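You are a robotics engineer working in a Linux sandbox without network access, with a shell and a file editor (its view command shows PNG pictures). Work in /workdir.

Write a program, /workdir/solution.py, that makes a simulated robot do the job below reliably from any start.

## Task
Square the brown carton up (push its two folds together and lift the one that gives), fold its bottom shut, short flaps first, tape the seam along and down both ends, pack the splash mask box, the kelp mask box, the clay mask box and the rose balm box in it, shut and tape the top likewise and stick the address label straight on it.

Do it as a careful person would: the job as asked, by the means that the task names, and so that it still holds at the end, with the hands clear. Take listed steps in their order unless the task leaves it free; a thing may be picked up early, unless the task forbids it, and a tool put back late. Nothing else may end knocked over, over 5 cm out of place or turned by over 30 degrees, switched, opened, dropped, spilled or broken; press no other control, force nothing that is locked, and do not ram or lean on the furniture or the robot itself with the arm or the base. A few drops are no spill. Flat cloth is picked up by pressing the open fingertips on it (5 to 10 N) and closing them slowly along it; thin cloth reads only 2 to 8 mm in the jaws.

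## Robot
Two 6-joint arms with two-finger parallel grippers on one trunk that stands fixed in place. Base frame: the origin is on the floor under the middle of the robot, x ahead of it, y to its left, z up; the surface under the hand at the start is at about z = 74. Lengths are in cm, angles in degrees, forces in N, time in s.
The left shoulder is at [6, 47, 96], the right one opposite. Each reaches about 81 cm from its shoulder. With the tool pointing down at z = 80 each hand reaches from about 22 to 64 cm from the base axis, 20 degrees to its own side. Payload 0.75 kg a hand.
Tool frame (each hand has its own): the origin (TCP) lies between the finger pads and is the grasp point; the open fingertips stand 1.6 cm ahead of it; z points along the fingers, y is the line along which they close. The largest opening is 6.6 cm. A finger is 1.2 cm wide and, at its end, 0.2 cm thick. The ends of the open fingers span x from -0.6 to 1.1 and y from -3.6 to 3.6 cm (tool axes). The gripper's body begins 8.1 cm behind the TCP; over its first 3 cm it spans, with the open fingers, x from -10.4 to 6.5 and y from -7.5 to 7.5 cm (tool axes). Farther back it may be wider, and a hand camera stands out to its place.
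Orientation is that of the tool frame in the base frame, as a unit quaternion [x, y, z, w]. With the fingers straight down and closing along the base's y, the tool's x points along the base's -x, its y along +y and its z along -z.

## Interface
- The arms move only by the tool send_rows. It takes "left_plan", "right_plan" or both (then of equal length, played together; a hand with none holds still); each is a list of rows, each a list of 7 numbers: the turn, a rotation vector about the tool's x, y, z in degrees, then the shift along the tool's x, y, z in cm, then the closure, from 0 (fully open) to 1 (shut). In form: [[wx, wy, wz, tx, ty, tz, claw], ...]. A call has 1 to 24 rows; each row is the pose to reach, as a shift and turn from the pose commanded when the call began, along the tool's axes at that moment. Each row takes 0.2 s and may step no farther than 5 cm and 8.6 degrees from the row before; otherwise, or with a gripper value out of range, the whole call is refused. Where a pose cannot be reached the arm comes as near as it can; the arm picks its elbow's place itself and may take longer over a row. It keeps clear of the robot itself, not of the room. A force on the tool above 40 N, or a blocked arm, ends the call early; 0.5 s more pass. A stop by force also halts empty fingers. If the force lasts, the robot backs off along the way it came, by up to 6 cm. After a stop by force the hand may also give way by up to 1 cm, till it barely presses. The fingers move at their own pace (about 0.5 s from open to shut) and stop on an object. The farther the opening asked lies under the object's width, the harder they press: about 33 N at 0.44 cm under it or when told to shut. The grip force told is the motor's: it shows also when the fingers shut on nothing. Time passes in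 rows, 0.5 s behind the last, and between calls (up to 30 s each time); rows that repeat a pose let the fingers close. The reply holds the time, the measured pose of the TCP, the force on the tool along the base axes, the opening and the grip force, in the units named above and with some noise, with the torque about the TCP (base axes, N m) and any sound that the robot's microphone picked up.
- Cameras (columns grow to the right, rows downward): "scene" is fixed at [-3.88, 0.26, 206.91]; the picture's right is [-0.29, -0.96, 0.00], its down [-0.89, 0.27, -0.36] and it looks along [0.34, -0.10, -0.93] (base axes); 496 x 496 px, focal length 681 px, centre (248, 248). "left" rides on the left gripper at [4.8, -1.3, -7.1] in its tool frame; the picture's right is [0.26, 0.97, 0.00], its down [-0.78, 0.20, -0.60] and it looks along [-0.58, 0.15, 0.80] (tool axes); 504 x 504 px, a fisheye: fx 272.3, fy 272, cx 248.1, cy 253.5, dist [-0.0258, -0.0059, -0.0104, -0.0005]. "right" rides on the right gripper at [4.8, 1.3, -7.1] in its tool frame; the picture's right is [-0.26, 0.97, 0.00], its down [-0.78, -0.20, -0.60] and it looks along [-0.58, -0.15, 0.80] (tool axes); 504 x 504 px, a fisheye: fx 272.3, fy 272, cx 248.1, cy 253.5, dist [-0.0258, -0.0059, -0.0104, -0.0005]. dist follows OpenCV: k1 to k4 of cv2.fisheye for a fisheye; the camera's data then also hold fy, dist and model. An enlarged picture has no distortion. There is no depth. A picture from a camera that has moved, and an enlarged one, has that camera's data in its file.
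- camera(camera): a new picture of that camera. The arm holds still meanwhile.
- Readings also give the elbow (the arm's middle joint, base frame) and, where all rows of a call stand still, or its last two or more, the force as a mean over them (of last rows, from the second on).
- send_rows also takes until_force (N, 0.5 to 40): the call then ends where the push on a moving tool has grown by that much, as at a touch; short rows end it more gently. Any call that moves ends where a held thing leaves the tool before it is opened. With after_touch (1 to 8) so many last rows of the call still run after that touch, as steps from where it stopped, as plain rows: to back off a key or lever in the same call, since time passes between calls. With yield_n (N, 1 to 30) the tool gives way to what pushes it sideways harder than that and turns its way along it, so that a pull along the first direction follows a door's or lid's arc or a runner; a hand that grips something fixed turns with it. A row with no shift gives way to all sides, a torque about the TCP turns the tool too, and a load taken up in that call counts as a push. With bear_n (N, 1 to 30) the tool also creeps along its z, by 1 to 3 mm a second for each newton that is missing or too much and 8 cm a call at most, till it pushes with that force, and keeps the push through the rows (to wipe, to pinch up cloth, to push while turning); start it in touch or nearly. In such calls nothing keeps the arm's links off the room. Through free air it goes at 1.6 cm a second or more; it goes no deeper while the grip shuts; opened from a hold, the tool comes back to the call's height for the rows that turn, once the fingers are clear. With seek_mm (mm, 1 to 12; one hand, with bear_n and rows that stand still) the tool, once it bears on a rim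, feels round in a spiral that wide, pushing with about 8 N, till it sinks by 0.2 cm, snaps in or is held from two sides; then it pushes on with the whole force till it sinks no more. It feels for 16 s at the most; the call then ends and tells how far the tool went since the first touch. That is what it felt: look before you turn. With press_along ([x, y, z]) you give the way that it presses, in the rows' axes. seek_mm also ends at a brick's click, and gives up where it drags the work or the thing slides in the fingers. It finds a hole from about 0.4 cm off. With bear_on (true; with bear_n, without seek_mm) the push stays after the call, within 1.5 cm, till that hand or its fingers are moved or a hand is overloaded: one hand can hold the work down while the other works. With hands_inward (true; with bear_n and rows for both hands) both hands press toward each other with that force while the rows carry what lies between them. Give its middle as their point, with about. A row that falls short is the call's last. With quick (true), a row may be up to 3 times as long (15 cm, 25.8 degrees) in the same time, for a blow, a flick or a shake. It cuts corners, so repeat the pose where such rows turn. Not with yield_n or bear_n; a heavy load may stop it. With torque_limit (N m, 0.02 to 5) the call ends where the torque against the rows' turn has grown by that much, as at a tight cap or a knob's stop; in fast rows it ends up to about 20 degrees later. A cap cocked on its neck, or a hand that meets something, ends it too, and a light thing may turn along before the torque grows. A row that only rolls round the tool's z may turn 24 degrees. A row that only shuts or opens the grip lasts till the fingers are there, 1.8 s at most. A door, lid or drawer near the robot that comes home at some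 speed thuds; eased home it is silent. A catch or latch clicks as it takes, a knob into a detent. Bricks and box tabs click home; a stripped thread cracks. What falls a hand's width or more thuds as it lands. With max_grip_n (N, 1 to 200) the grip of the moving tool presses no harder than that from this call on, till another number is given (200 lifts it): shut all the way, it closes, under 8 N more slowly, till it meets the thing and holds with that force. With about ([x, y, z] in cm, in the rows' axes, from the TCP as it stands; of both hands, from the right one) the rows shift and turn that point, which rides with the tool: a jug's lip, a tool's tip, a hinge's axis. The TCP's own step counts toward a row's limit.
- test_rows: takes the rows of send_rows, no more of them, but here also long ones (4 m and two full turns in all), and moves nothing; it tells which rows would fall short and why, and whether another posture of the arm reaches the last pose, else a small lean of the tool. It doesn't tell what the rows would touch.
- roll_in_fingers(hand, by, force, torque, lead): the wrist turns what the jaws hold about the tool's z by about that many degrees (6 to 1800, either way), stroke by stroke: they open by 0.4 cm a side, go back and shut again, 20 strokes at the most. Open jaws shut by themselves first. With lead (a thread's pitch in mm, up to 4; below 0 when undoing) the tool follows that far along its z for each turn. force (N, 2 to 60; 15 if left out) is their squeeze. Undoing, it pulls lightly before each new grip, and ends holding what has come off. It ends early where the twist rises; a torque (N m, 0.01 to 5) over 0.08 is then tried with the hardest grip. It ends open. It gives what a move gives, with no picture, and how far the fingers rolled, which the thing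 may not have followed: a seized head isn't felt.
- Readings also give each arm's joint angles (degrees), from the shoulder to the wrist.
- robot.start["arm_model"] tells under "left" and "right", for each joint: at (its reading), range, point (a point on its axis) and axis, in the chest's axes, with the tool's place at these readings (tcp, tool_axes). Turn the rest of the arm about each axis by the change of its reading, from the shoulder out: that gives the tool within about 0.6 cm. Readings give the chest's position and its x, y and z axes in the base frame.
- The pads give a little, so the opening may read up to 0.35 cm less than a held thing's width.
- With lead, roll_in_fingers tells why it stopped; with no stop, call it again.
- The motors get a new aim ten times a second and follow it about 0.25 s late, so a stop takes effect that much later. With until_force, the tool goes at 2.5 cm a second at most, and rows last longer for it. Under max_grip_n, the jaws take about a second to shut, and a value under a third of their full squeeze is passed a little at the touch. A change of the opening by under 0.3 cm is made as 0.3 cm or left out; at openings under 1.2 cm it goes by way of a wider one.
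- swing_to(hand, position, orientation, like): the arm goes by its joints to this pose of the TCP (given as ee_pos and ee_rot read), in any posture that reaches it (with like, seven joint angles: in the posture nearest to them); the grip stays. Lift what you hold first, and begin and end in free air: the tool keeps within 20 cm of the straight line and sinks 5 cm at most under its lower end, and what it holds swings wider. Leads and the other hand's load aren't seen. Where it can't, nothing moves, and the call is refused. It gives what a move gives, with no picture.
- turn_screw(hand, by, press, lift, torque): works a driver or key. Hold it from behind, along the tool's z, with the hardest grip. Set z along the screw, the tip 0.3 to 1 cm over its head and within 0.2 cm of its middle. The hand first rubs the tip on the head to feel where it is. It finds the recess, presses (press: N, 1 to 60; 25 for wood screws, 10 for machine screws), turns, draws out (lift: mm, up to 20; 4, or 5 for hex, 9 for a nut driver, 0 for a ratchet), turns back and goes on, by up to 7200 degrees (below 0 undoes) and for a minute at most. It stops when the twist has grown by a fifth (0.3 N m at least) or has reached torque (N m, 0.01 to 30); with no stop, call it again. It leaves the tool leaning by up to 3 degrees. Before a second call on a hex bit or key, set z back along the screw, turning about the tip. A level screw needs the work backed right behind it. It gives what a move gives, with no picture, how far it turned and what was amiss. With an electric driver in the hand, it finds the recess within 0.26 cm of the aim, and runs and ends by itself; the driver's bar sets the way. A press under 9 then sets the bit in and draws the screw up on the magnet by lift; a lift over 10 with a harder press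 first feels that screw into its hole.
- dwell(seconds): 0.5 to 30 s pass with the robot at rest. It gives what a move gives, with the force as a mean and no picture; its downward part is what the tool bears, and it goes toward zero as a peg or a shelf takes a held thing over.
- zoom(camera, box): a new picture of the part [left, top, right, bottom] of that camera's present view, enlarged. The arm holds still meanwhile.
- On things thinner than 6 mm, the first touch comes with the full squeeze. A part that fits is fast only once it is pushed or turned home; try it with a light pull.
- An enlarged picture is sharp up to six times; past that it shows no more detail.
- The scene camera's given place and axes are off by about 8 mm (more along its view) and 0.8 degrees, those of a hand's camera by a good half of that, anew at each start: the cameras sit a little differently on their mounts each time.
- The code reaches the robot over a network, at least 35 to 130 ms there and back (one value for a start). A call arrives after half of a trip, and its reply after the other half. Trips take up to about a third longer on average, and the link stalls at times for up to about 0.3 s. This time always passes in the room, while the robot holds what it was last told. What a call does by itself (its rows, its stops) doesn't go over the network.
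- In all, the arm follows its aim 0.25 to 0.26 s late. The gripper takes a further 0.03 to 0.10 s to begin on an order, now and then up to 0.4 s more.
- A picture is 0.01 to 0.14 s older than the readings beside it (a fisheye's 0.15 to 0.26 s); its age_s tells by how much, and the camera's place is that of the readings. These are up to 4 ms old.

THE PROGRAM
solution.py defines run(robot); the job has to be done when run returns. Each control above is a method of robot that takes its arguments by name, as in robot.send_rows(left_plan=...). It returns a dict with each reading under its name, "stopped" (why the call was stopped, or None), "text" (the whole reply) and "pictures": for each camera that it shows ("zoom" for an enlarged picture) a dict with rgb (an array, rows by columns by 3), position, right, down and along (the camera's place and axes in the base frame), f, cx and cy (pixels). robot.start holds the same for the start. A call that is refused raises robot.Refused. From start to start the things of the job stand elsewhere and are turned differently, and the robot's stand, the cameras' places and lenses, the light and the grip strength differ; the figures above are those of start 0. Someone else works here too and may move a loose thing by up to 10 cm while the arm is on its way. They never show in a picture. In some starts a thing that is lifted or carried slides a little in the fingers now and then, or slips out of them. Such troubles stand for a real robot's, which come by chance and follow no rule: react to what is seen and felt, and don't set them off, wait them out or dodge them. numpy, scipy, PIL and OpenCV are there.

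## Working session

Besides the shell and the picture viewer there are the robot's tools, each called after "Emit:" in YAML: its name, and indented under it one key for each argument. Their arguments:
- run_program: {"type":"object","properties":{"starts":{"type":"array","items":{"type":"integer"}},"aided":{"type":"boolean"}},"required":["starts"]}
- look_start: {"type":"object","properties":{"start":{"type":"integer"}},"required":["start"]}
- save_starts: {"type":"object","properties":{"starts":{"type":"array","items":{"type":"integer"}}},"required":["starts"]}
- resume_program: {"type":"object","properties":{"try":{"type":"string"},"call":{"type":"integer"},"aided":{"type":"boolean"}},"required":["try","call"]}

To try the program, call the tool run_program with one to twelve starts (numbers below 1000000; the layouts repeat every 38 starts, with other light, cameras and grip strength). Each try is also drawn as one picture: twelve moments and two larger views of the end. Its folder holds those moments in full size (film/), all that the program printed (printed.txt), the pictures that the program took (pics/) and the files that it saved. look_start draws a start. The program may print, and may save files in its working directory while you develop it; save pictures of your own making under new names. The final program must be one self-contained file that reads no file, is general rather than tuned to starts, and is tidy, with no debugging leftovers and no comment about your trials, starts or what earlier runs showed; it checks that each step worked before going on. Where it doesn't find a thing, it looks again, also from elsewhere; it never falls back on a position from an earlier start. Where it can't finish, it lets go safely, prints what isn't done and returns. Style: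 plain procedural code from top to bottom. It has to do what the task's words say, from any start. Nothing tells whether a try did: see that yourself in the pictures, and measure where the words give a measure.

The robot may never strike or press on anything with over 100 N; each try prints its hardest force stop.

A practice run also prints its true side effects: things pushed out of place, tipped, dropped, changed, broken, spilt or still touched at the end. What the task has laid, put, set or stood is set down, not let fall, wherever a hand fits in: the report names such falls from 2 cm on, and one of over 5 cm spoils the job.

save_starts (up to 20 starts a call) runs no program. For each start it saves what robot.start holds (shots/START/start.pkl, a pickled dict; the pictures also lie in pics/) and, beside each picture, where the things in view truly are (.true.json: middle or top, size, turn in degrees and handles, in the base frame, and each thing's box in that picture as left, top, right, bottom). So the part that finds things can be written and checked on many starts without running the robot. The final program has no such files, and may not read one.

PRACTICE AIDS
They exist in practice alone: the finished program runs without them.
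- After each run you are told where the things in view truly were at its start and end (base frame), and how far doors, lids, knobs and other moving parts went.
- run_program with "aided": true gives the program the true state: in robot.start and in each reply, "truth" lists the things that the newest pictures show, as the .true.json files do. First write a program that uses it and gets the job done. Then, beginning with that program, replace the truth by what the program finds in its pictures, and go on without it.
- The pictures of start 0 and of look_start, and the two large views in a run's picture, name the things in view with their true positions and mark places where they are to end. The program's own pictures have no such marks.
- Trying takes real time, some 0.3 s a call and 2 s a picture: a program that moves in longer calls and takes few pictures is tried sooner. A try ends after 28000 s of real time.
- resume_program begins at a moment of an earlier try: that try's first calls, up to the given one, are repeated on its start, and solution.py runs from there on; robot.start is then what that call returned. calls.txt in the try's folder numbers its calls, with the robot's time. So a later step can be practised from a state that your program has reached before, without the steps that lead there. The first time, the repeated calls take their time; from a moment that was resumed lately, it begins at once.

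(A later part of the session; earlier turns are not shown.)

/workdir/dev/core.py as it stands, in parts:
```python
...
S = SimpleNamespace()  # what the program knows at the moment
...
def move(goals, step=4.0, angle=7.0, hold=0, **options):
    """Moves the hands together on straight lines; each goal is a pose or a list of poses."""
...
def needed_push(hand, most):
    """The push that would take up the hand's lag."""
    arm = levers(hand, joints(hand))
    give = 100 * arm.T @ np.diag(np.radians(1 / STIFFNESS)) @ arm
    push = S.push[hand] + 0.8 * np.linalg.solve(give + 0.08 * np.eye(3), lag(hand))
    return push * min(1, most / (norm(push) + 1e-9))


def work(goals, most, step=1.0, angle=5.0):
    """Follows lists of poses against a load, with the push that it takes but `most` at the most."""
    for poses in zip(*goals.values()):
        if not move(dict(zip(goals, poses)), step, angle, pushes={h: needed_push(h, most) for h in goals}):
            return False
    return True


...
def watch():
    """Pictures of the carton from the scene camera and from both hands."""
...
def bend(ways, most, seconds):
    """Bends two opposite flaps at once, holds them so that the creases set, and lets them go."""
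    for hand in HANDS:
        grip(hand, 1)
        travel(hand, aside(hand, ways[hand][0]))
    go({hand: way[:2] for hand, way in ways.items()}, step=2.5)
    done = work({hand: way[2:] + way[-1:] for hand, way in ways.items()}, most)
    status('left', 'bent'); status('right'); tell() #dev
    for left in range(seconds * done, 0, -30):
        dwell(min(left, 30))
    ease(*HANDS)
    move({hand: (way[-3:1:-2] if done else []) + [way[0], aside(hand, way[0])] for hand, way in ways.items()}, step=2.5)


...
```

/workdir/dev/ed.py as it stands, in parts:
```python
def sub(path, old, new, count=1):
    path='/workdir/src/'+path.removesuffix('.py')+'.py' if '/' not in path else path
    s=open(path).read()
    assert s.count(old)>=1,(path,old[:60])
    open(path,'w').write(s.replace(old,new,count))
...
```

```bash
cd /workdir; cat src/l_plan.py; cat dev/mk.sh; cat dev/mocks.sh
```

```text
# ---------------------------------------------------------------- planning the room

def needs(ways, cartons):
    """The room that is left, by the arms' limits and the things that must stay, when the hands go
    these ways, each with its opening, and the carton takes up these parts; and the space that it takes."""
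    room = min([6] + [leeway(hand, way) for hand, _, way in ways])
    space = cartons + [part for _, opening, way in ways for pose in way for part in hand_parts(pose, opening)]
    if room > 0 and space:
        as_read = [part for hand, opening, way in ways for pose in way
                   for part in hand_parts(forward(hand, inverse(hand, pose) - S.zero[hand]), opening)]
        room = min(room, gap_between(space, others('carton', *(set(BOXES) - set(S.stuck)))),
                   off_platform(cloud(cartons + as_read)) + 0.4)
    return room, space


def stood(x, stance, upper=OPEN):
    return placed(carton_shape(stance, 90, upper), *standing(x, stance))


def turning_needs(x):
    steps = overturning_way(x)
    steps = [apart(steps[0], 3), *steps[::2], apart(steps[-1], 3)]
    rolling = [part for roll in (30, 60, 120, 150) for part in placed(
        carton_parts(90, SHUT, OPEN), vec(*x[:2], S.table + 24), about_z(x[2]) @ about_y(-roll))]
    return needs([(hand, 6.6, [poses[hand] for poses in steps]) for hand in HANDS], stood(x, 'upright') + rolling)


def squaring_needs(x):
    frame = standing(x, 'on its side')
    left = [fold_pose(frame, 'left', corner, 0, *off) for corner, *off in ((0, 2, 9), (0, 2), (86,), (86, 2, 1.5), (86, 12, 18))]
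    right = [fold_pose(frame, 'right', *step) for step in ((2, HOOK, 2, 9), (0, HOOK, 2), (45, FORK), (90, FORK), (134, FORK))]
    ways = [('left', 0, left), ('right', FORK, right)]
    cartons = placed(lying(2), *frame)
    if hardest_squeeze(frame) < 15.5:
        return -1, []
    if needs(ways, cartons)[0] > 0:
        way, frames = standing_way(frame, 90, standing(S.taping - SPIN, 'on its flaps'))
        ways.append(('left', 4.6, way))
        cartons += [part for pose in frames[::2] for part in placed(carton_parts(90, OPEN, OPEN), *pose)]
    return needs(ways, cartons)


def dragging_needs(start, end):
    """The flat carton is first slid and then turned."""
    legs = [(a, b) for a, b in zip((start, vec(*end[:2], start[2])), (vec(*end[:2], start[2]), end)) if norm(b - a) > 1]
    return needs([(hand, 6.6, way) for leg in legs for hand, way in dragging_ways(*leg).items()],
                 [part for leg in legs for x in on_the_way(*leg)[1:] for part in model_of('carton')(x)])


def squaring_spot():
    """The nearest spot to drag the flat carton to, from which the hands can square it and stand it up."""
    here = S.spot['carton']
    spots = [vec(x, y, here[2] + turned) for x in np.arange(S.near + 8, 56, 2.0) for y in np.arange(-20, 8, 2.0)
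             for turned in (0, 12, -12, 24, -24, 36, -36)]
    spots.sort(key=lambda x: norm(x[:2] - here[:2]) + abs(x[2] - here[2]))
    for least, x in product((1.1, 0.6, 0.3), spots):
        if squaring_needs(x)[0] > least and dragging_needs(here, x)[0] > least - 0.6:
            return x
    raise Failed('there is no place to square the carton up')


def plan():
    """Chooses where the carton is taped, turned over and packed; the space for all that is kept free."""
    S.home = S.spot['gun']
    if not gun_grip(S.home):
        raise Failed('the tape gun is out of reach')
    S.taping = vec(max(40, S.near + 10.5), -10.5, -34)
    spots = [vec(x, y, yaw) for x in np.arange(max(38, S.near + 7), 45, 1.5) for y in range(-12, -1, 2)
             for yaw in (0, 5, -5)]
    S.turning = max(spots, key=lambda x: min(2.5, turning_needs(x)[0]) - 0.02 * norm(x - vec(41, -6, 0)))
    spots = [vec(max(37, S.near + 8.5), y, -27) for y in range(-2, -11, -1)]
    S.packing = max(spots, key=lambda x: min(2, needs([], stood(x, 'upright') + stood(x - SPIN, 'upright'))[0]))
    S.open_carton = stood(S.packing, 'upright', (-42, 0, -42, 0))
    S.open_carton += [part for off in corners((-1, 1), (-1.2, 1.2), [0]) for part in placed(S.open_carton[4:8], vec(*off), np.eye(3))]
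    stops = [S.taping - SPIN, S.taping + SPIN, S.turning, S.packing - SPIN, S.packing, S.taping]
    S.later = turning_needs(S.turning)[1] + hand_parts(gun_grip(S.home), 6.6) \
        + [part for leg in zip(stops, stops[1:]) for x in on_the_way(*leg) for part in stood(x, 'upright')[:4]] \
        + [part for along, lean in ((WALL_WAY + 4, -5), (-WALL_WAY, 48), (-WALL_WAY - 5, 24))
           for part in placed(GUN, *gun_frame(standing(S.taping, 'upright'), vec(along, 0, -1), lean))]
    choices = []
    for S.row in (1, -1):
        S.packings = {name: packings(standing(S.packing, 'upright'), S.open_carton, name, 2) for name in BOXES}
        hands = [len({option[0] for option in options}) for options in S.packings.values()]
        choices.append((min(hands), sum(hands) + sum(packable(name, S.spot[name]) for name in BOXES), S.row, S.packings))
    S.row, S.packings = max(choices, key=lambda choice: choice[:3])[2:]
    log('plan F', S.turning, '%.1f' % turning_needs(S.turning)[0], 'P', S.packing, 'row', S.row, [''.join(sorted({o[0][0] for o in v})) for v in S.packings.values()]) #dev


def make_room(needed, later):
    """Moves the boxes out of the space that is needed now. Where it can be done they go to spots
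    that aren't needed later either and from which they can be packed. Returns those left in the way."""
    handed = []
    for _ in range(16):
        loose = [name for name in BOXES if name not in S.packed]
        in_way = [name for name in loose if gap_between(S.parts[name], needed) < 0.5]
        astray = in_way + [name for name in loose if name not in in_way
                           and (gap_between(S.parts[name], later) < 0.5 or not packable(name, S.spot[name]))]
        if any(shift_box(name, needed + later, packable) for name in astray) \
                or any(drag_box(name) for name in astray if not grips_at(name, S.spot[name])):
            continue
        handed.append(next((name for name in astray + loose * bool(in_way) if name not in handed and hand_over(name)), None))
        if handed[-1]:
            shift_box(handed[-1], needed + later, lambda name, x: x[1] < -20 and packable(name, x))
        elif not any(shift_box(name, keep_out) for keep_out in (needed + later, needed) for name in in_way):
            break
    return [name for name in in_way if gap_between(S.parts[name], needed) < 0.25]


# ---------------------------------------------------------------- the job

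def square_carton():
    """Drags the flat carton to where both hands reach it, clears the space round it and squares it up."""
    for _ in range(14):
        here = S.spot['carton']
        if abs(S.corner - 90) < 10:
            return
        room, space = squaring_needs(here)
        log('squaring room %.1f' % room) #dev
        if room > 0.25 or S.corner > 8:
            S.stuck = make_room(space, S.later)
            if not S.stuck:
                lift_fold()
        else:
            x = squaring_spot()
            log('squaring spot', here, x) #dev
            S.stuck = make_room(dragging_needs(here, x)[1], squaring_needs(x)[1] + S.later)
            if not S.stuck:
                drag_carton(vec(*x[:2], here[2]) if norm(x[:2] - here[:2]) > 3 else x)
    raise Failed('the carton does not stay square')


def shut_bottom():
    if S.stance == 'on its side':
        stand_carton(S.taping - SPIN)
    if make_room(S.later, []):
        raise Failed('there is no room to work')
    fold_flaps(S.taping)


def free_hands():
    """Lifts both hands clear and puts down what they still hold."""
    dwell(1)
    for hand, name in list(S.carrying.items()):
        if width(hand) < 1:
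            S.spot[name] = attach(pose_of(hand), invert(S.hold[hand]))[0] * vec(1, 1, 0)
            let_go(hand, 0.75)
    for hand in HANDS:
        if hand not in S.carrying and width(hand) < 1:
            grip(hand, 0.75)
        move({hand: shifted(pose_of(hand), 8 * Z)}, step=2, pushes={hand: 0 * Z})
        settle(hand)
    for hand, name in list(S.carrying.items()):
        park(OTHER[hand])
        if name == 'gun':
            return_gun()
        else:
            set_down(name, hand, S.spot[name])
    park(*HANDS)


def recover():
    """After a mishap: frees the hands, looks at the carton, seeks what has fallen and takes a box
    that has fallen onto something down."""
    free_hands()
    if not hasattr(S, 'packings'):
        return
    see_carton(flaps=() if S.stance in ('on its side', *S.taped) else range(4))
    for name in RESTS:
        if name not in S.parts:
            seek(name)
    for name in [name for name in BOXES if name not in S.packed]:
        S.packings[name] = packings(standing(S.packing, 'upright'), S.open_carton, name, 2)
        for _ in range(3):
            if perched(name) and not shift_box(name, S.later + S.parts['carton'], packable):
                shift_box(name, S.parts['carton'])
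        if perched(name):
            raise Failed(f'the {name} has fallen where the fingers cannot take it')


STEPS = [('find the things', survey), ('plan the room', plan), ('square the carton up', square_carton),
         ('fold its bottom shut', shut_bottom), ('tape the bottom', tape_seam), ('turn the carton over', turn_over),
         ('pack the boxes', pack_boxes), ('fold the top shut', lambda: fold_flaps(S.packing)),
         ('tape the top', tape_seam), ('stick the label on', stick_label)]


def attempt(step):
    """Does a step; after a mishap it recovers and tries again."""
    failures = 0
    for tries in range(12):
        try:
            if tries:
                recover()
            step()
            return True
        except (Failed, S.robot.Refused) as trouble:
            print(f'Trouble: {trouble}.')
            log('TROUBLE', trouble, S.reply['t']); status('left'); status('right') #dev
            failures += not isinstance(trouble, Slipped)
            if failures == 4:
                break
    try:
        free_hands()
    except (Failed, S.robot.Refused) as trouble:
        print(f'Trouble in freeing the hands: {trouble}.')
    return False


def run(robot):
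    begin(robot)
    return finish(0) #dev
def finish(first, last=99): #dev
    for k, (text, step) in enumerate(STEPS):
        if not first <= k <= last: continue #dev
        log('==', k, text, S.reply['t'], 'cpu %d' % time.process_time()) #dev
        if not attempt(step):
            print('Not done: ' + ', '.join(text for text, _ in STEPS[k:]) + '.')
            return
        save(f's{k}') #dev
    park(*HANDS)
    print('The carton is packed, taped and labelled.')
#!/bin/bash
# usage: mk.sh < experiment
cd /workdir; cat src/*.py dev/dev.py > dev/core.py; cat dev/core.py - > solution.py; python3 -m py_compile solution.py; python3 -m pyflakes solution.py 2>/dev/null | grep -i undefined
cat src/*.py | grep -o "^def [a-z_0-9]*" | sort | uniq -d
#!/bin/bash
# usage: mocks.sh [flags] layouts...
cd /workdir; F=(); A=(); B=(); k=0
for a in "$@"; do if [[ $a == -* ]]; then F+=($a); fi; done
L=$(for a in "$@"; do [[ $a == -* ]] || echo $a; done); [ -z "$L" ] && L=$(seq 0 37)
echo $L | tr ' ' '\n' | OMP_NUM_THREADS=1 xargs -P2 -n3 timeout 200 python3 dev/mock.py ${F[@]} 2>&1 | sort -n | sed 's/ shifts / s/; s/ drags / d/; s/ cdrag / c/; s/ slides / l/; s/mock\.//'
```

```bash
cd /workdir; diff solution.py dev/core.py | head -60; cat src/f_carton.py
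```

```text
2559,2571d2558
< def run(robot):
<     load(robot,'123_start132/s6')
<     for h in HANDS: forget(h)
<     S.claw={'left':1,'right':1}
<     note_carton(vec(36.87,-1.84,-24.29),'upright',90.2,[-41,82,-43,81])
<     ways={h:long_way(carton_frame(),h) for h in HANDS}
<     k=min(range(19),key=lambda k:norm(ways['left'][k][0]-pose_of('left')[0]));log(k)
<     for j in range(k,19):
<         ok=work({h:[w[j]] for h,w in ways.items()},14); tell(); status('left')
<     dwell(2)
<     ease(*HANDS)
<     for j in (16,14,12,10,8,6):
<         move({h:w[j] for h,w in ways.items()},step=2.5); tell(); status('left')


# ---------------------------------------------------------------- watching the carton

def carton_frame():
    return on_table('carton', S.spot['carton'])


def watch():
    """Pictures of the carton from the scene camera and from both hands."""
    middle = cloud(S.parts['carton']).mean(0)
    for hand in HANDS:
        travel(hand, watching(hand, middle, 30, 26))
        grip(hand, 0)
    return glance(middle, 24, *HANDS)


def carton_model(x):
    """The carton's parts, given its x, y, yaw and corner and the angles of its upper flaps."""
    return placed(carton_shape(S.stance, x[3], x[4:]), *on_table('carton', x[:3]))


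def fit_carton(x, flaps, views):
    """Fits the carton's body, then each of these upper flaps from all angles, then the whole."""
    x, around = np.array(x), others('carton', 'others')
    firm = [i for i in range(12) if i - 4 not in flaps]
    x[:4] = fit(lambda y: [carton_model(np.r_[y, x[4:]])[i] for i in firm], x[:4], (1.2, 1.2, 4, 3), views, around)[0]
    body = [carton_model(x)[i] for i in firm]
    for k in flaps:
        tries = [fit(lambda y: carton_model(np.r_[x[:4], [y[0]] * 4])[4 + k:5 + k], [angle], [5], views, body, (1, 0.3))
                 for angle in [x[4 + k], *range(-60, 110, 12)]]
        x[4 + k] = max(tries, key=lambda t: t[1] - abs(t[0][0] - x[4 + k]) / 600)[0][0]
    return fit(carton_model, x, (0.3, 0.3, 1, 1) + (1.5 if flaps else 0.01,) * 4, views, around, (1, 0.3))


def see_carton(flaps=(), changes=(0, -12, 12)):
    """Measures the carton's place and corner and the angles of these upper flaps. If it isn't as
    expected it is sought nearby, with its corner changed by so much."""
    for _ in range(2):
        views, expected = watch(), np.r_[S.spot['carton'], S.corner, S.upper]
        results = [fit_carton(expected, flaps, views)]
        for corner in S.corner + vec(*changes):
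            if max(support for _, support in results) < 0.47:
                guesses = search(lambda y: carton_model(np.r_[y, corner, S.upper]), expected, 12,
                                 S.shape['carton'][2], views, 2)
                results += [fit_carton(np.r_[guess, corner, S.upper], flaps, views) for guess in guesses]
        x, support = max(results, key=lambda result: result[1])
        S.last_fit = x, support #dev
        if support > 0.34:
            note_carton(x, S.stance, x[3], x[4:])
            return views
    raise Failed('the carton does not look as it should')


def find_stance(*options):
    """Finds out in which of these stances, each near a spot, the carton has come to rest."""
    views, results = watch(), []
    for spot, stance in options:
        note_carton(spot, stance, 90, OPEN)
        results += [(*fit_carton(np.r_[guess, 90, OPEN], (), views), stance)
                    for guess in search(model_of('carton'), spot, 16, S.shape['carton'][2], views, 3)]
    x, _, stance = max(results, key=lambda result: result[1])
    log('stance', [(r[2], '%.2f' % r[1]) for r in results], x) #dev
    note_carton(x, stance, x[3], OPEN)


# ---------------------------------------------------------------- squaring the carton

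def dragging_ways(start, end):
    """The open fingertips on the flat carton: one hand to slide it, or both to turn it as well."""
    spots = {'right': 7.5} if abs(end[2] - start[2]) < 1 else {'left': -6, 'right': 21}
    frames = [standing(start + (end - start) * share, 'on its side') for share in np.linspace(0, 1, 4)]
    return {hand: [leaning(hand, place + axes @ vec(along, 0, 0.9), tool(-Z, -axes[:, 1]), 2, 10)
                   for place, axes in frames] for hand, along in spots.items()}


def drag_carton(x):
    """Slides the flat carton over the table under the fingertips."""
    seen = S.spot['carton']
    ways = dragging_ways(seen, x)
    park(*(set(HANDS) - set(ways)))
    for hand, way in ways.items():
        grip(hand, 0)
        travel(hand, shifted(way[0], 9 * Z))
    if not confirm('carton', glance(carton_frame()[0], 28, *ways)) or norm(S.spot['carton'] - seen) > 2:
        return
    go({hand: shifted(way[0], 1.2 * Z) for hand, way in ways.items()})
    move({hand: way[0] for hand, way in ways.items()}, step=0.5, hold=2, pushes={hand: -7 * Z for hand in ways})
    for k in (1, 2, 3):
        move({hand: way[k] for hand, way in ways.items()}, step=1.2, angle=3, hold=2 * (k == 3),
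             pushes={hand: -7 * Z + 3 * unit(way[3][0] - way[0][0]) for hand, way in ways.items()})
    for hand in ways: status(hand, 'dragged') #dev
    note('carton', x)
    ease(*ways)
    move({hand: shifted(S.aim[hand], 9 * Z) for hand in ways})
    see_carton(changes=(0,))


HOOK, FORK = 1.75, 3.5  # the right hand's openings: the lower fingertip is level with the fold's crease, or well under it


def fold_pose(frame, hand, corner, opening, out=0.0, up=0.0):
    """The hand at its fold of the carton, which stands open by that corner. The left fingertips bar the
    way on the table; the right fold lies between the right ones, the upper one on the carton."""
    if hand == 'left':
        pitch = np.interp(corner, (35, 60), (72, 44))
        tip = vec(-LENGTH / 2 - 0.65 - out, 0, 0.85 * cos(pitch) + up)
        axes = tool(cos(pitch) * X - sin(pitch) * Z, -X)
    else:
        pitch = np.interp(corner, (8, 45), (75, 64))
        axes = jaws(-cos(pitch) * X - sin(pitch) * Z, Z)
        under, slope = opening * cos(pitch) - CARD, max(corner, pitch)
        tip = vec(LENGTH / 2 + BREADTH * cos(corner) + (CARD - under * cos(slope)) / sin(slope) + out, 0,
                  CARD + BREADTH * sin(corner) - under + up) + opening / 2 * axes[:, 1]
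    return leaning(hand, frame[0] + frame[1] @ tip, frame[1] @ axes, 1.5, 12)


def hardest_squeeze(frame):
    """The push on the folds that winds no joint up by more than 6.2 degrees."""
    postures = {hand: inverse(hand, fold_pose(frame, hand, 0, HOOK)) for hand in HANDS}
    return 6.2 / max(np.abs(levers(hand, q) @ frame[1][:, 0] / STIFFNESS).max() for hand, q in postures.items())


def take_folds(frame, opening, first):
    """Sets the left fingertips on the table and the right ones over the fold, presses the carton down to
    the first corner and closes in. Returns each hand's pose by the corner, corrected by what was felt."""
    u = frame[1][:, 0]
    for height in (1.2, 0.3):
        go({hand: fold_pose(frame, hand, max(2, S.corner), opening, 0.8, height) for hand in HANDS}, step=0.8)
    pushes = {'left': -4 * Z, 'right': -3 * Z * (first == 0)}
    move({hand: fold_pose(frame, hand, first, opening, 0.8, -0.2) for hand in HANDS}, step=0.3, hold=2, pushes=pushes)
    up = {hand: -0.2 - lag(hand)[2] for hand in HANDS}
    move({hand: fold_pose(frame, hand, first, opening, -0.5, up[hand]) for hand in HANDS}, step=0.3, hold=2,
         pushes={hand: pushes[hand] + 3 * SIDE[hand] * u for hand in HANDS})
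    out = {hand: -0.5 + SIDE[hand] * lag(hand) @ u for hand in HANDS}
    log('level', vec(*up.values()), 'out', vec(*out.values()), first, width('right')); tell() #dev
    return lambda hand, corner: fold_pose(frame, hand, corner, opening, out[hand], up[hand])


LIFT = (0, 2, 5, 8, 12, 18, 28, 44, 60, 75, 86), (17, 17, 17, 17, 16, 14, 12, 8, 6, 5, 4)  # corners and pushes


def lift(frame, pose_at, corners):
    """Pushes the folds together and lifts the right one through these corners. If the carton tilts up
    instead, or a hand slides over it, the hands come back and False is returned."""
    u, most, spans = frame[1][:, 0], hardest_squeeze(frame), []
    for corner in corners:
        goals = {hand: pose_at(hand, corner) for hand in HANDS}
        force = min(most, np.interp(corner, *LIFT)) * (min(1, (corner - corners[0] + 6) / 35) if corners[0] else 1)
        push = force * unit(goals['left'][0] - goals['right'][0])
        moved = move(goals, step=0.5 if corner < 18 else 1, angle=4, hold=3 * (corner == 0),
                     pushes={'left': -(push @ u) * u - 5 * Z, 'right': push - 2 * Z * (corner == 0)})
        spans.append((lag('left') - lag('right')) @ u)
        if not moved or max(norm(lag(hand)) for hand in HANDS) > 2.8:
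            log('lift slides', corner, vec(*spans), S.nudge); status('left'); status('right'); tell() #dev
            S.nudge = min(1, S.nudge + 0.45 * (norm(lag('right')) > 2.8))
            return False
        if spans[-1] - spans[0] > 2.2:
            log('lift tilts', corner, vec(*spans), S.nudge); status('left'); status('right'); tell() #dev
            S.nudge = max(-0.5, S.nudge - 0.35)
            move({'right': [pose_at('right', back) for back in corners[len(spans) - 2::-1]]}, step=1)
            return False
    log('lifted', vec(*spans)); status('right'); tell() #dev
    return True


def bend_over(frame, pose_at):
    """The right hand bears on the top corner and takes the walls far past square, so that they
    spring back to square."""
    u = frame[1][:, 0]
    move({'right': shifted(pose_at('right', 90), -0.2 * Z)}, step=0.3, hold=2, pushes={'right': -3 * u - 7 * Z})
    status('right', 'bears'); tell() #dev
    move({'left': [shifted(S.aim['left'], by) for by in (2 * Z - 2 * u, 18 * Z - 12 * u)]}, pushes={'left': 0 * Z})
    status('right', 'alone'); tell() #dev
    up = (-0.3 - lag('right')[2]) * Z
    for corner, along, down in ((100, 3, 7), (115, 1.5, 6), (134, 0, 5)):
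        move({'right': [shifted(pose_at('right', a), up) for a in (corner - 7, corner)]}, step=0.8,
             pushes={'right': -along * u - down * Z})
        status('right', corner); tell() #dev
    dwell(20)
    move({'right': [shifted(pose_at('right', a), up) for a in range(128, 94, -8)]}, step=0.8, pushes={'right': -2 * Z})


def lift_fold():
    """A flat carton is opened part of the way, with a fingertip in its crease. One that stands open is
    taken in the fork of the fingers, since the crease would nip a fingertip, and squared up."""
    seen, flat = S.spot['carton'], S.corner < 14
    opening, first = (HOOK, 0) if flat else (FORK, S.corner - 3.5)
    for hand, wide in (('left', 0), ('right', opening + flat * S.nudge)):
        grip(hand, 1 - wide / 6.6)
        travel(hand, fold_pose(carton_frame(), hand, S.corner, opening, 2, 9))
    if not confirm('carton', glance(carton_frame()[0], 28, *HANDS)) or norm(S.spot['carton'] - seen) > 2:
        return
    frame = carton_frame()
    pose_at = take_folds(frame, opening, first)
    lifted = lift(frame, pose_at, [first] + [corner for corner in LIFT[0] if first < corner <= (60 if flat else 90)])
    if lifted and not flat:
        bend_over(frame, pose_at)
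        shift('right', 3 * Z, step=0.5, pushes={'right': 0 * Z})
        shift('right', 8 * Z)
    else:
        if lifted:
            move({'right': [pose_at('right', corner) for corner in (48, 36)]}, step=1, pushes={hand: 0 * Z for hand in HANDS})
        move({hand: shifted(pose_of(hand), 1.5 * Z - 2 * SIDE[hand] * frame[1][:, 0]) for hand in HANDS}, step=0.8,
             pushes={hand: 0 * Z for hand in HANDS})
        move({hand: shifted(S.aim[hand], 8 * Z) for hand in HANDS})
    expected = S.corner if not lifted else 25 if flat else 90
    note_carton(S.spot['carton'], 'on its side', expected, OPEN)
    see_carton(changes=[corner - expected for corner in sorted(range(2, 105, 11), key=lambda c: abs(c - expected))])


# ---------------------------------------------------------------- standing it on its flaps

def standing_way(start, corner, end):
    """The left hand's poses that take the carton from its side onto its flaps, and the carton's.
    The fingers lie on the flap at the slant that leaves the most room."""
    first = attach(start, (BREADTH / 2 * vec(cos(corner), 0, sin(corner)) + CARD * Z, np.column_stack([X, Z, -Y])))
    points, frames, ways = cloud(carton_parts(corner, OPEN, OPEN)), [first], []
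    flaps = [carton_parts(corner, (bent,) * 4, OPEN)[6] for bent in (-5, 0)]
    for place, axes in [first] + between(first, end, 8):
        frames.append((vec(*place[:2], S.table + 3 - (points @ axes[2]).min()), axes))
    for slant in (42, 35, 50, 25, 60):
        on_flap = by_tip(vec(-1.8, 0, 3.8), jaws(about_y(-slant) @ -Z, Y))
        pinch, hold = (attach((place, axes * vec(-1, -1, 1)), on_flap) for _, place, axes in flaps)
        way = [attach(first, pinch)] + [attach(frame, hold) for frame in frames[1:] + [end]]
        place, axes = attach(first, hold)
        inside = place, turn(15 * np.cross(Z, axes[:, 2])) @ axes
        before = shifted(inside, -2.5 * axes[:, 2] - 3.5 * start[1][:, 1])
        ways.append([shifted(before, 9 * Z), before, inside, *way, shifted(way[-1], 3 * Z - 7 * way[-1][1][:, 2])])
    return max(ways, key=lambda way: min(2.5, needs([('left', 4.6, way)], [])[0])), frames


def stand_carton(x):
    """Turns the carton from its side onto its top flaps by the upper one of its bottom flaps."""
    for _ in range(5):
        way, start = standing_way(carton_frame(), S.corner, standing(x, 'on its flaps'))[0], S.spot['carton']
        park('right')
        grip('left', 0.3)
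        travel('left', way[0])
        go({'left': way[1]})
        if move({'left': way[2:4]}, step=2):
            settle('left')
            grip('left', 1)
        status('left', 'pinched') #dev
        if not 0.08 < width('left') < 0.9:
            grip('left', 0.3)
            move({'left': way[2::-1]})
            see_carton()
            continue
        held = move({'left': way[4:-2]}, step=2, angle=5)
        if held:
            settle('left')
            held = width('left') > 0.08 and move({'left': shifted(way[-2], -0.2 * Z)}, step=0.8) and width('left') > 0.08
        status('left', 'down'); tell() #dev
        grip('left', 0.3)
        shift('left', (3 if held else 12) * Z - 7 * S.aim['left'][1][:, 2])
        note_carton(x, 'on its flaps', S.corner, OPEN)
        if not held:
            print('Trouble: the carton slipped out of the fingers.')
            find_stance((start, 'on its side'), (x, 'on its flaps'))
        if S.stance == 'on its flaps':
            see_carton(flaps=range(4))
            return
    raise Failed('the carton could not be stood on its flaps')
```

```bash
cd /workdir; cat src/d_things.py
```

```text
# ---------------------------------------------------------------- the things of the job

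def placed(parts, place, axes):
    return [(shape, place + axes @ own, axes @ own_axes) for shape, own, own_axes in parts]


def rigid(*shapes):
    return [(shape, np.zeros(3), np.eye(3)) for shape in shapes]


def cuboid(length, breadth, height):
    return block((-length / 2, length / 2), (-breadth / 2, breadth / 2), (-height / 2, height / 2))


CARD, LENGTH, BREADTH, FLAP = 0.37, 22.0, 14.9, 7.55
HINGE = (5.55, 5.2)  # from the carton's middle to the creases of its long and its short flaps
WALLS = [cuboid(size + CARD, CARD, 2 * hinge) for size, hinge in zip((LENGTH, BREADTH), HINGE)]
FLAPS = [block((0.3 - size / 2, size / 2 - 0.3), (-CARD / 2, CARD / 2), (0, FLAP)) for size in (LENGTH, BREADTH)]
OPEN, SHUT = (0,) * 4, (90,) * 4


def carton_parts(corner, upper, lower):
    """Walls, upper flaps and lower flaps round the carton's middle, with x along it and z through it;
    each four begin at -y and go round by +x."""
    half, side = LENGTH / 2 * X, BREADTH / 2 * heading(corner)
    rim = [-half - side, half - side, half + side, side - half]
    walls, flaps = [], {1: [], -1: []}
    for k in range(4):
        axes = about_z(yaw_of(rim[(k + 1) % 4] - rim[k]))
        middle = (rim[k] + rim[(k + 1) % 4] - CARD * axes[:, 1]) / 2
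        walls.append((WALLS[k % 2], middle, axes))
        for end, angle in ((1, upper[k]), (-1, lower[k])):
            along = end * Z * cos(angle) + axes[:, 1] * sin(angle)
            flaps[end].append((FLAPS[k % 2], middle + end * HINGE[k % 2] * Z, tool(along, axes[:, 0])))
    return walls + flaps[1] + flaps[-1]


def lying(corner):
    """The carton on its side, with the middle of the wall that it lies on for its origin."""
    return placed(carton_parts(corner, OPEN, OPEN), BREADTH / 2 * vec(cos(corner), 0, sin(corner)) + CARD * Z,
                  np.column_stack([X, Z, -Y]))


def box_shape(size):
    return rigid(cuboid(*size)), size[2] / 2, np.arange(0, 180, 6.0 if size[0] > 10 else 9.0)


BOXES = {'splash mask box': (15, 4.7, 4.7), 'kelp mask box': (10.5, 5.5, 3.6),
         'clay mask box': (5.6, 5.6, 4.6), 'rose balm box': (7.8, 4.8, 3.2)}
LABEL = cuboid(7.6, 11.4, 0.03)
LABEL_ON_FEEDER = vec(0, -2.6, 7.5)
ROLLER, ROLLER_RADIUS = vec(11.0, -5.87, 0), 1.25
GUN = rigid(drum(0, 0, 5.45, (-2.4, 2.4), 18), drum(0, 0, 3.9, (-2.45, 2.45), 14),
            drum(*ROLLER[:2], ROLLER_RADIUS, (-2.4, 2.4), 12),
            solid(corners((-18.65, -6), (-3.8, -1.6), (-1.2, 1.2)) + corners((-18.65, -6), (-3.3, -2.1), (-1.75, 1.75))))
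# each thing's parts, how high its origin lies over the table, and the turns to try in looking for it
SHAPES = {'carton': (lying(2), 0, np.arange(-150, -29, 3.0)),
          'feeder': (rigid(block((-6, 6), (-5.6, 5.6), (0, 7.45))) + [(LABEL, LABEL_ON_FEEDER, np.eye(3))],
                     0, np.arange(-150, -29, 6.0)),
          'gun': (GUN, 2.9, np.arange(-60, 61, 4.0)),
          **{name: box_shape(size) for name, size in BOXES.items()}}
# how the things that are carried may lie after a fall
RESTS = {**{name: [box_shape(size) for size in sorted(set(permutations(sizes))) if size[0] >= size[1] and size[2] < 6]
            for name, sizes in BOXES.items()}, 'gun': [(GUN, 2.9, np.arange(-180, 180, 6.0))]}
STANCES = {'on its side': 0, 'on its flaps': HINGE[0] + FLAP, 'upright': HINGE[0] + CARD / 2}


def carton_shape(stance, corner, upper):
    if stance == 'on its side':
        return lying(corner)
    return carton_parts(corner, upper, OPEN if stance == 'on its flaps' else SHUT)


def size_of(name):
    """A box's length, breadth and height as it lies."""
    return np.ptp(S.shape[name][0][0][0].corners, axis=0)


def standing(x, stance):
    """The carton's pose in that stance, given its x, y and yaw."""
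    return vec(x[0], x[1], S.table + STANCES[stance]), about_z(x[2])


def on_table(name, x):
    """A thing's pose, given its x, y and yaw and, if it doesn't lie level on the table, its lift, pitch and roll."""
    lift, pitch, roll = [*x[3:], 0, 0, 0][:3]
    return vec(x[0], x[1], S.table + S.shape[name][1] + lift), about_z(x[2]) @ about_y(pitch) @ about_x(roll)


def perched(name):
    return len(S.spot[name]) > 3


def model_of(name):
    return lambda x: placed(S.shape[name][0], *on_table(name, x))


def note(name, x):
    level = (np.abs(x[3:]) < vec(0.6, 7, 7)[:len(x) - 3]).all()
    S.spot[name] = vec(*x[:3] if level else x)
    S.parts[name] = model_of(name)(S.spot[name])


def note_carton(x, stance, corner, upper):
    S.stance, S.corner, S.upper = stance, corner, list(upper)
    S.shape['carton'] = carton_shape(stance, corner, upper), STANCES[stance], x[2] + np.arange(-45, 46, 3.0)
    note('carton', x[:3])


def others(*names):
    return [part for name, parts in S.parts.items() if name not in names for part in parts]


# ---------------------------------------------------------------- keeping clear

def cloud(parts):
    return np.vstack([place + shape.points @ axes.T for shape, place, axes in parts])


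def gaps(points, parts):
    """How far each point is from the nearest of the parts, at the least."""
    gap = np.full(points.shape[:-1], np.inf)
    for shape, place, axes in parts:
        gap = np.minimum(gap, ((points - place) @ (axes @ shape.planes[:, :3].T) + shape.planes[:, 3]).max(-1))
    return gap


def gap_between(a, b):
    """How far two lists of parts are apart; more than 6 cm counts as 6."""
    one, other = (np.array([[*(place + axes @ shape.middle), shape.radius] for shape, place, axes in parts])
                  .reshape(-1, 4) for parts in (a, b))
    near = np.linalg.norm(one[:, None, :3] - other[:, :3], axis=2) < one[:, 3:] + other[:, 3] + 6
    a, b = list(compress(a, near.any(1))), list(compress(b, near.any(0)))
    return min(6, gaps(cloud(a), b).min(), gaps(cloud(b), a).min()) if a else 6


def off_platform(points):
    """How far the points keep from the robot's platform and from the posts of its shoulders."""
    post = np.hypot(points[:, 0] - 6, np.abs(points[:, 1]) - 47) - 10.5
    return min(np.maximum(points[:, 0] - 17.7, points[:, 2] - 83.6).min(), np.maximum(post, points[:, 2] - 101).min())


def clearance(parts, around):
    """How far the parts keep from those around them, the table and the robot's platform."""
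    points = cloud(parts)
    return min(gap_between(parts, around), points[:, 2].min() - S.table, off_platform(points))


def limb(hand, pose):
    """The hand at this pose, with its forearm and with what it holds."""
    return hand_parts(pose, width(hand)) + placed(S.load[hand], *pose) + links(hand, inverse(hand, pose))[1:]


def raised(q, by):
    return q + by * vec(0, -1, 0.3, 0, 0, 0)


def travel(hand, pose):
    """Takes a hand to a pose by the joints, as high as it must to keep clear of everything."""
    other = OTHER[hand]
    around = others() + limb(other, S.aim[other]) + links(other, joints(other))
    start, goal = inverse(hand, S.aim[hand]), inverse(hand, pose)
    room = [clearance(limb(hand, forward(hand, q)), around) for q in (start, goal)]
    needed = min(2.8, *room) - 0.3
    ways = [[]] + [way for by in (10, 22, 35) for way in (
        [raised(start, by)], [raised(goal, by)], [raised(start, by), raised(goal, by)])]
    ways.append([raised(start, 30), AWAY, raised(goal, 30)])
    above = [inverse(hand, shifted(end, 8 * Z)) for end in (S.aim[hand], pose)]
    exits = [[inverse(hand, shifted(S.aim[hand], 4 * heading(yaw) + up * Z)) for up in (1, 10)] for yaw in range(0, 360, 90)]
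    ways += [above[:1] + way + above[1:] for way in ways] + [first + way for first in exits for way in ways[:4]]
    for least, way in product((needed, min(needed, 0.8), min(needed, 0.2)) if room[1] > -0.5 else (), ways):
        if all(clearance(limb(hand, p), around) > least for p in joint_path(hand, way + [goal])):
            swing({hand: way + [goal]})
            return
    raise Failed(f'the {hand} hand has no free way')


def park(*hands):
    for hand in hands:
        travel(hand, forward(hand, AWAY))


# ---------------------------------------------------------------- finding things

ZONES = [vec(48, y, TABLE) for y in (20, -20, -58)]
FOUND = 0.42  # the support that a thing has where it truly is, at the least


def watching(hand, target, back, height, side=0):
    """A pose from which the hand's camera sees the target, from about its shoulder's side."""
    toward = heading(yaw_of(shoulder(hand) - target) + side)
    return looking(hand, target + back * toward + height * Z, target, toward)


def look_round(middle, radius, sides):
    """Pictures of a part of the table from the scene camera and from the nearer hand."""
    park(*HANDS)
    views, hand = [overview(middle, radius + 6)], 'left' if middle[1] > 0 else 'right'
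    grip(hand, 0)
    for side in sides:
        poses = [watching(hand, middle, back, 42, side) for back in range(12, 40, 3)]
        travel(hand, next((pose for pose in poses if leeway(hand, [pose]) > 1), poses[-1]))
        dwell(0.5)
        views.append(picture(hand))
    park(hand)
    return middle, radius, views


def find(name, zones, shapes, least=FOUND, count=6):
    """Searches zones of the table, each a middle, a radius and pictures, for a thing in one of the shapes."""
    model, around, results = model_of(name), others(name, 'others'), [(least, None, S.shape[name])]
    views = [view for zone in zones for view in zone[2]]
    for shape, (middle, radius, pictures) in product(shapes, zones):
        S.shape[name] = shape
        for guess in search(model, middle, radius, shape[2], pictures[:3 if count > 6 else 2], count):
            x, support = fit(model, guess, (0.5, 0.5, 4, 0.7, 7, 7)[:len(guess)], views, around, (1, 0.2))
            points = cloud(model(x))
            inner = points if len(x) == 3 else (points + points.mean(0)) / 2
            if np.mean(gaps(inner, around) < 0.3) < 0.1 and points[:, 2].min() > S.table - 0.8:
                results.append((support, x, shape))
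    support, x, S.shape[name] = max(results, key=lambda result: result[0])
    log('find', name, x, '%.2f' % support, 'next', ['%.2f' % r[0] for r in sorted(results[1:], key=lambda r: -r[0]) if x is None or norm(r[1][:2] - x[:2]) > 3][:1], 'cpu %d' % time.process_time()) #dev
    if x is not None:
        note(name, x)
    return x is not None


def fallen(name, tilts, levels):
    """A thing's shapes after a fall: with these pitches and rolls, and its lowest point at these levels."""
    tilts = [(pitch, roll + flip) for pitch, roll in tilts for flip in ((0, 180) if name == 'gun' else (0,))]
    return [(parts, height, [(yaw, level - height - (cloud(parts) @ (about_y(pitch) @ about_x(roll))[2]).min(), pitch, roll)
                             for yaw, level, (pitch, roll) in product(yaws, levels, tilts)])
            for parts, height, yaws in RESTS[name]]


def seek(name):
    """Looks for a thing near where it was, also on top of others or leaning on them; then all over the
    table from other sides."""
    shapes = fallen(name, [(0, 0)], [0.1]) if name in RESTS else [S.shape[name]]
    if name in S.spot:
        middle = vec(*S.spot[name][:2], S.table)
        zone = look_round(middle, 16, (0, -60, 60))
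        if find(name, [zone], shapes, 0.56 if name in RESTS else FOUND, 16 if name == 'gun' else 6):
            return
        tops = {round((cloud([part])[:, 2].max() - S.table) / 1.8) * 1.8
                for part in others(name) if gaps(middle + Z * np.arange(25)[:, None], [part]).min() < 8}
        tilts = [tilt for tilt in product(range(-36, 37, 18), repeat=2) if np.abs(tilt).sum() < 40]
        if name in RESTS and find(name, [(middle, 12, zone[2])], fallen(name, tilts, {0, *tops}), FOUND, 40):
            return
    if not find(name, [look_round(middle, 24, (0, 80, -80)) for middle in ZONES], shapes, FOUND, 16 if name == 'gun' else 6):
        raise Failed(f'the {name} is not to be seen')


def measure(name, views):
    """Measures a thing anew. False if it isn't in its place."""
    x, support = fit(model_of(name), S.spot[name], (0.7, 0.7, 4, 0.4, 4, 4)[:len(S.spot[name])], views,
                     others(name, 'others'))
    if support > FOUND:
        note(name, x)
    return support > FOUND


def confirm(name, views):
    """Measures a thing anew. False if it had gone from its place and had to be sought."""
    if measure(name, views):
        return True
    seek(name)
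    if name in BOXES and perched(name):
        raise Failed(f'the {name} does not lie flat on the table')
    return False


def glance(target, radius, *hands):
    dwell(0.5)
    return [overview(target, radius)] + [picture(hand) for hand in hands]


def other_things():
    """Hulls round the landmarks that belong to none of the job's things."""
    points = S.landmarks[(np.abs(S.landmarks - vec(60, 0, S.table + 16)) < vec(40, 90, 15.5)).all(1)]
    points = points[gaps(points, others()) > 2]
    group = connected_components(np.linalg.norm(points - points[:, None], axis=2) < 7, False)[1]
    rim = np.array(corners((-1.5, 1.5), (-1.5, 1.5), (1.5,)))
    tops = [(points[group == k][:, None] + rim).reshape(-1, 3) for k in np.flatnonzero(np.bincount(group) > 3)]
    hulls = [np.vstack([top, top * vec(1, 1, 0) + S.table * Z]) for top in tops]
    return rigid(*(solid(hull[ConvexHull(hull).vertices]) for hull in hulls))


def survey():
    """Finds the job's things, the table's height and near edge, and what else stands about."""
    views = calibrate()
    zones = [look_round(middle, 24, (-50, 50)) for middle in ZONES]
    for name in SHAPES:
        if not find(name, zones[1:] if name == 'gun' else zones[:2], [SHAPES[name]]):
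            seek(name)
    fresh = [view for zone in zones for view in zone[2]]
    S.table += np.median([fit(model_of(name), (*S.spot[name][:3], 0), (0.1, 0.1, 0.5, 0.3), views + fresh,
                              others(name))[0][3] for name in SHAPES])
    for name in SHAPES:
        confirm(name, fresh)
    note_carton(S.spot['carton'], 'on its side', 2, OPEN)
    rim = block((0, 0.01), (-65, 10), (-0.01, 0))
    S.near = max((fit(lambda x: [(rim, vec(x[0], 0, S.table), about_z(x[1]))], (x, 0), (0.6, 1),
                      views + fresh, others(), (1, 0.2)) for x in np.arange(20, 37, 1.5)),
                 key=lambda result: result[1])[0][0]
    points = cloud(others())
    S.span = points[:, 1].min(), points[:, 1].max() + 4
    S.parts['others'] = other_things()
```

```bash
cd /workdir; cat > /tmp/e.py <<'E'
exec(open('dev/ed.py').read())
sub('a_motion', '''def work(goals, most, step=1.0, angle=5.0):
    """Follows lists of poses against a load, with the push that it takes but `most` at the most."""
    for poses in zip(*goals.values()):
        if not move(dict(zip(goals, poses)), step, angle, pushes={h: needed_push(h, most) for h in goals}):
            return False
    return True''', '''def work(goals, most, step=1.0, angle=5.0, snags=0):
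    """Follows lists of poses against a load, with the push that it takes but `most` at the most.
    It goes on past so many stops."""
    for poses in zip(*goals.values()):
        snags -= not move(dict(zip(goals, poses)), step, angle, pushes={h: needed_push(h, most) for h in goals})
        if snags < 0:
            return False
    return True''')
sub('g_flaps', "for hand, way in ways.items()}, most)\n", "for hand, way in ways.items()}, most, snags=3)\n")
sub('f_carton', '''    for _ in range(2):
        views, expected = watch(), np.r_[S.spot['carton'], S.corner, S.upper]''', '''    for radius in (12, 26):
        views, expected = watch(), np.r_[S.spot['carton'], S.corner, S.upper]''')
sub('f_carton', "np.r_[y, corner, S.upper]), expected, 12,", "np.r_[y, corner, S.upper]), expected, radius,")
E
cat dev/ed.py; python3 /tmp/e.py; cat /tmp/a.py
```

```text
def sub(path, old, new, count=1):
    path='/workdir/src/'+path.removesuffix('.py')+'.py' if '/' not in path else path
    s=open(path).read()
    assert s.count(old)>=1,(path,old[:60])
    open(path,'w').write(s.replace(old,new,count))
def cut(path, a, b, new):
    path='/workdir/src/'+path.removesuffix('.py')+'.py' if '/' not in path else path
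    s=open(path).read();i=s.index(a);j=s.index(b,i) if b else len(s)
    open(path,'w').write(s[:i]+new+s[j:])
exec(open('/workdir/dev/off.py').read())
state('123_start114/s1')
S.reply={'left_width':6.6,'right_width':6.6}
def needs(ways, cartons):
    room = min([6] + [leeway(hand, way) for hand, _, way in ways])
    space = cartons + [part for _, opening, way in ways for pose in way for part in hand_parts(pose, opening)]
    as_read = [part for hand, opening, way in ways for pose in way
                   for part in hand_parts(forward(hand, inverse(hand, pose) - S.zero[hand]), opening)]
    print('   lee',[round(leeway(h,w),2) for h,_,w in ways],'gap',{n:round(gap_between(space,p),2) for n,p in S.parts.items() if n not in BOXES and n!='carton'},'plat',round(off_platform(cloud(cartons + as_read)) + 0.4,2), round(off_platform(cloud(space)) + 0.4,2))
    room = min(room, gap_between(space, others('carton', *(set(BOXES) - set(S.stuck)))),
                   off_platform(cloud(cartons + as_read)) + 0.4)
    return room, space
for x in ([40.3,-10,-78.21],[42.3,-10,-78.21],[42.3,-6,-78.21],[44.3,-10,-78.21],[38.3,-10,-90.21],[40.3,-10,-90.21],[48.3,-16,-78.21]):
    print(x,squaring_needs(vec(*x))[0])
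print(S.parts['others'] if 'others' in S.parts else None)
```

```bash
cd /workdir; cat dev/off.py; ls runs | tail -30; dev/mk.sh </dev/null; python3 /tmp/a.py 2>&1 | cut -c1-200 | head -30
```

```text
# offline helpers
import sys,glob,pickle,time
exec(''.join(open(f).read() for f in sorted(glob.glob('/workdir/src/*.py'))))
np.set_printoptions(precision=2,suppress=True,linewidth=170)
def case(run):
    st=pickle.load(open(f'/workdir/runs/{run}/state.pkl','rb'));S.__dict__.update(st);S.table=TABLE;S.parts={};S.spot={}
    views,t=pickle.load(open(f'/workdir/runs/{run}/views.pkl','rb'))
    return [prepare(v) for v in views],t
def mont(ims,cols,path='/workdir/view/a.png',size=None):
    if size: ims=[cv2.resize(i,(size,int(size*i.shape[0]/i.shape[1])),interpolation=cv2.INTER_AREA) for i in ims]
    h=max(i.shape[0] for i in ims);w=max(i.shape[1] for i in ims);rows=-(-len(ims)//cols)
    out=np.zeros((rows*h,cols*w,3),np.uint8)
    for k,i in enumerate(ims):
        if i.ndim==2: i=np.dstack([i]*3)
        out[k//cols*h:k//cols*h+i.shape[0],k%cols*w:k%cols*w+i.shape[1]]=i
    cv2.imwrite(path,out[...,::-1])
def draw(view,parts,around=(),k=2,crop=True,col=(255,0,255)):
    im=cv2.resize(view.rgb,None,fx=k,fy=k,interpolation=cv2.INTER_CUBIC);P=outline(parts)
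    ok=facing(view,P,list(parts)+list(around))&in_sight(view,P[:,0],project(view,P[:,0]))
    a=project(view,P[:,0]-.5*P[:,1])*k-.5;b=project(view,P[:,0]+.5*P[:,1])*k-.5
    for p,q in zip(a[ok],b[ok]): cv2.line(im,tuple((p*8).astype(int)),tuple((q*8).astype(int)),col,1,cv2.LINE_AA,3)
    if crop and ok.any():
        lo=a[ok].min(0);hi=a[ok].max(0);c=(lo+hi)/2;h=(hi-lo).max()/2*1.15+8
        M=np.array([[1,0,h-c[0]],[0,1,h-c[1]]]);im=cv2.warpAffine(im,M.round(),(int(2*h),)*2)
    return im
RUNS=['068_start%d'%s for s in (9,12,17,19,36,20,29,24)];R70=['070_start%d'%s for s in (24,48,41,72)]
import json
def truth0(s):
    t={}
    for f in glob.glob(f'/workdir/shots/{s%38}/pics/000_*.true.json'): t.update({k['name']:k for k in json.load(open(f))['things']})
    return t
def state(path):
    S.__dict__.update(pickle.load(open(f'/workdir/runs/{path}.pkl','rb')));S.hold=getattr(S,'hold',{});S.packed=getattr(S,'packed',[])
def layout(s):
    L,S.near=pickle.load(open('/workdir/dev/layouts.pkl','rb'))[s];S.table=TABLE;S.shape=dict(SHAPES);S.spot={};S.parts={};S.packed=[];S.barred=set();S.hold={};S.stuck=[];S.load={h:[] for h in HANDS}
    S.reply={'left_width':6.6,'right_width':6.6};S.zero={h:np.zeros(6) for h in HANDS}
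    for n,x in L.items(): note(n,x)
    note_carton(L['carton'],'on its side',2,OPEN)
    points = cloud(others());S.span = points[:, 1].min(), points[:, 1].max() + 4
115_start13
115_start17
115_start19
115_start2
115_start22
115_start5
115_start7
116_start17
117_start2
118_start2
119_start17
120_start7
121_start17
122_start17
123_start114
123_start117
123_start122
123_start125
123_start126
123_start128
123_start129
123_start130
123_start132
123_start134
124_start132
125_start132
126_start132
127_start132
128_start132
129_start132
   lee [np.float64(1.82), np.float64(6.73)] gap {'feeder': np.float64(3.3), 'gun': np.float64(0.97), 'others': 6} plat 7.99 7.99
   lee [np.float64(4.85)] gap {'feeder': 6, 'gun': 6, 'others': 6} plat -0.42 0.44
   lee [3.34] gap {'feeder': 6, 'gun': 6, 'others': 6} plat -0.5 0.43
   lee [np.float64(5.38)] gap {'feeder': 6, 'gun': 6, 'others': 6} plat 0.2 0.67
   lee [-0.2] gap {'feeder': 6, 'gun': 6, 'others': 6} plat -0.41 0.49
   lee [np.float64(4.92)] gap {'feeder': 6, 'gun': 6, 'others': 6} plat 0.28 1.27
   lee [np.float64(1.82), np.float64(6.73), np.float64(4.92)] gap {'feeder': np.float64(3.3), 'gun': np.float64(0.97), 'others': 6} plat 0.28 1.27
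[40.3, -10, -78.21] 0.27754099187822023
   lee [np.float64(2.29), np.float64(6.86)] gap {'feeder': np.float64(1.64), 'gun': np.float64(0.88), 'others': np.float64(5.58)} plat 9.99 9.99
   lee [np.float64(4.77)] gap {'feeder': 6, 'gun': 6, 'others': 6} plat 0.35 1.27
   lee [3.18] gap {'feeder': 6, 'gun': 6, 'others': 6} plat 0.38 1.27
   lee [np.float64(5.28)] gap {'feeder': 6, 'gun': 6, 'others': 6} plat 0.31 1.27
   lee [-0.37] gap {'feeder': 6, 'gun': 6, 'others': 6} plat 0.42 1.27
   lee [np.float64(4.56)] gap {'feeder': 6, 'gun': 6, 'others': 6} plat 0.26 1.27
   lee [np.float64(2.29), np.float64(6.86), 3.18] gap {'feeder': np.float64(1.64), 'gun': np.float64(0.88), 'others': np.float64(5.58)} plat 0.38 1.27
[42.3, -10, -78.21] 0.3804912626597684
   lee [np.float64(2.09), np.float64(6.69)] gap {'feeder': np.float64(1.31), 'gun': np.float64(2.33), 'others': np.float64(5.73)} plat 9.99 9.99
   lee [np.float64(5.77)] gap {'feeder': 6, 'gun': 6, 'others': 6} plat 0.37 1.27
   lee [4.04] gap {'feeder': 6, 'gun': 6, 'others': 6} plat 0.39 1.27
   lee [np.float64(5.69)] gap {'feeder': 6, 'gun': 6, 'others': 6} plat 0.33 1.27
   lee [0.47] gap {'feeder': 6, 'gun': 6, 'others': 6} plat 0.43 1.27
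   lee [np.float64(4.61)] gap {'feeder': 6, 'gun': 6, 'others': 6} plat 0.29 1.27
   lee [np.float64(2.09), np.float64(6.69), 0.47] gap {'feeder': np.float64(1.02), 'gun': np.float64(2.33), 'others': np.float64(5.73)} plat 0.43 1.27
[42.3, -6, -78.21] 0.42749181987147156
   lee [np.float64(2.5), np.float64(6.32)] gap {'feeder': np.float64(0.17), 'gun': np.float64(1.31), 'others': np.float64(3.83)} plat 11.99 11.99
   lee [np.float64(4.66)] gap {'feeder': 6, 'gun': 6, 'others': 6} plat 0.34 1.27
   lee [3.02] gap {'feeder': 6, 'gun': 6, 'others': 6} plat 0.37 1.27
   lee [np.float64(5.16)] gap {'feeder': 6, 'gun': 6, 'others': 6} plat 0.53 1.27
   lee [-0.54] gap {'feeder': 6, 'gun': 6, 'others': 6} plat 0.41 1.27
   lee [np.float64(4.13)] gap {'feeder': 6, 'gun': 6, 'others': 6} plat 0.95 1.79
```

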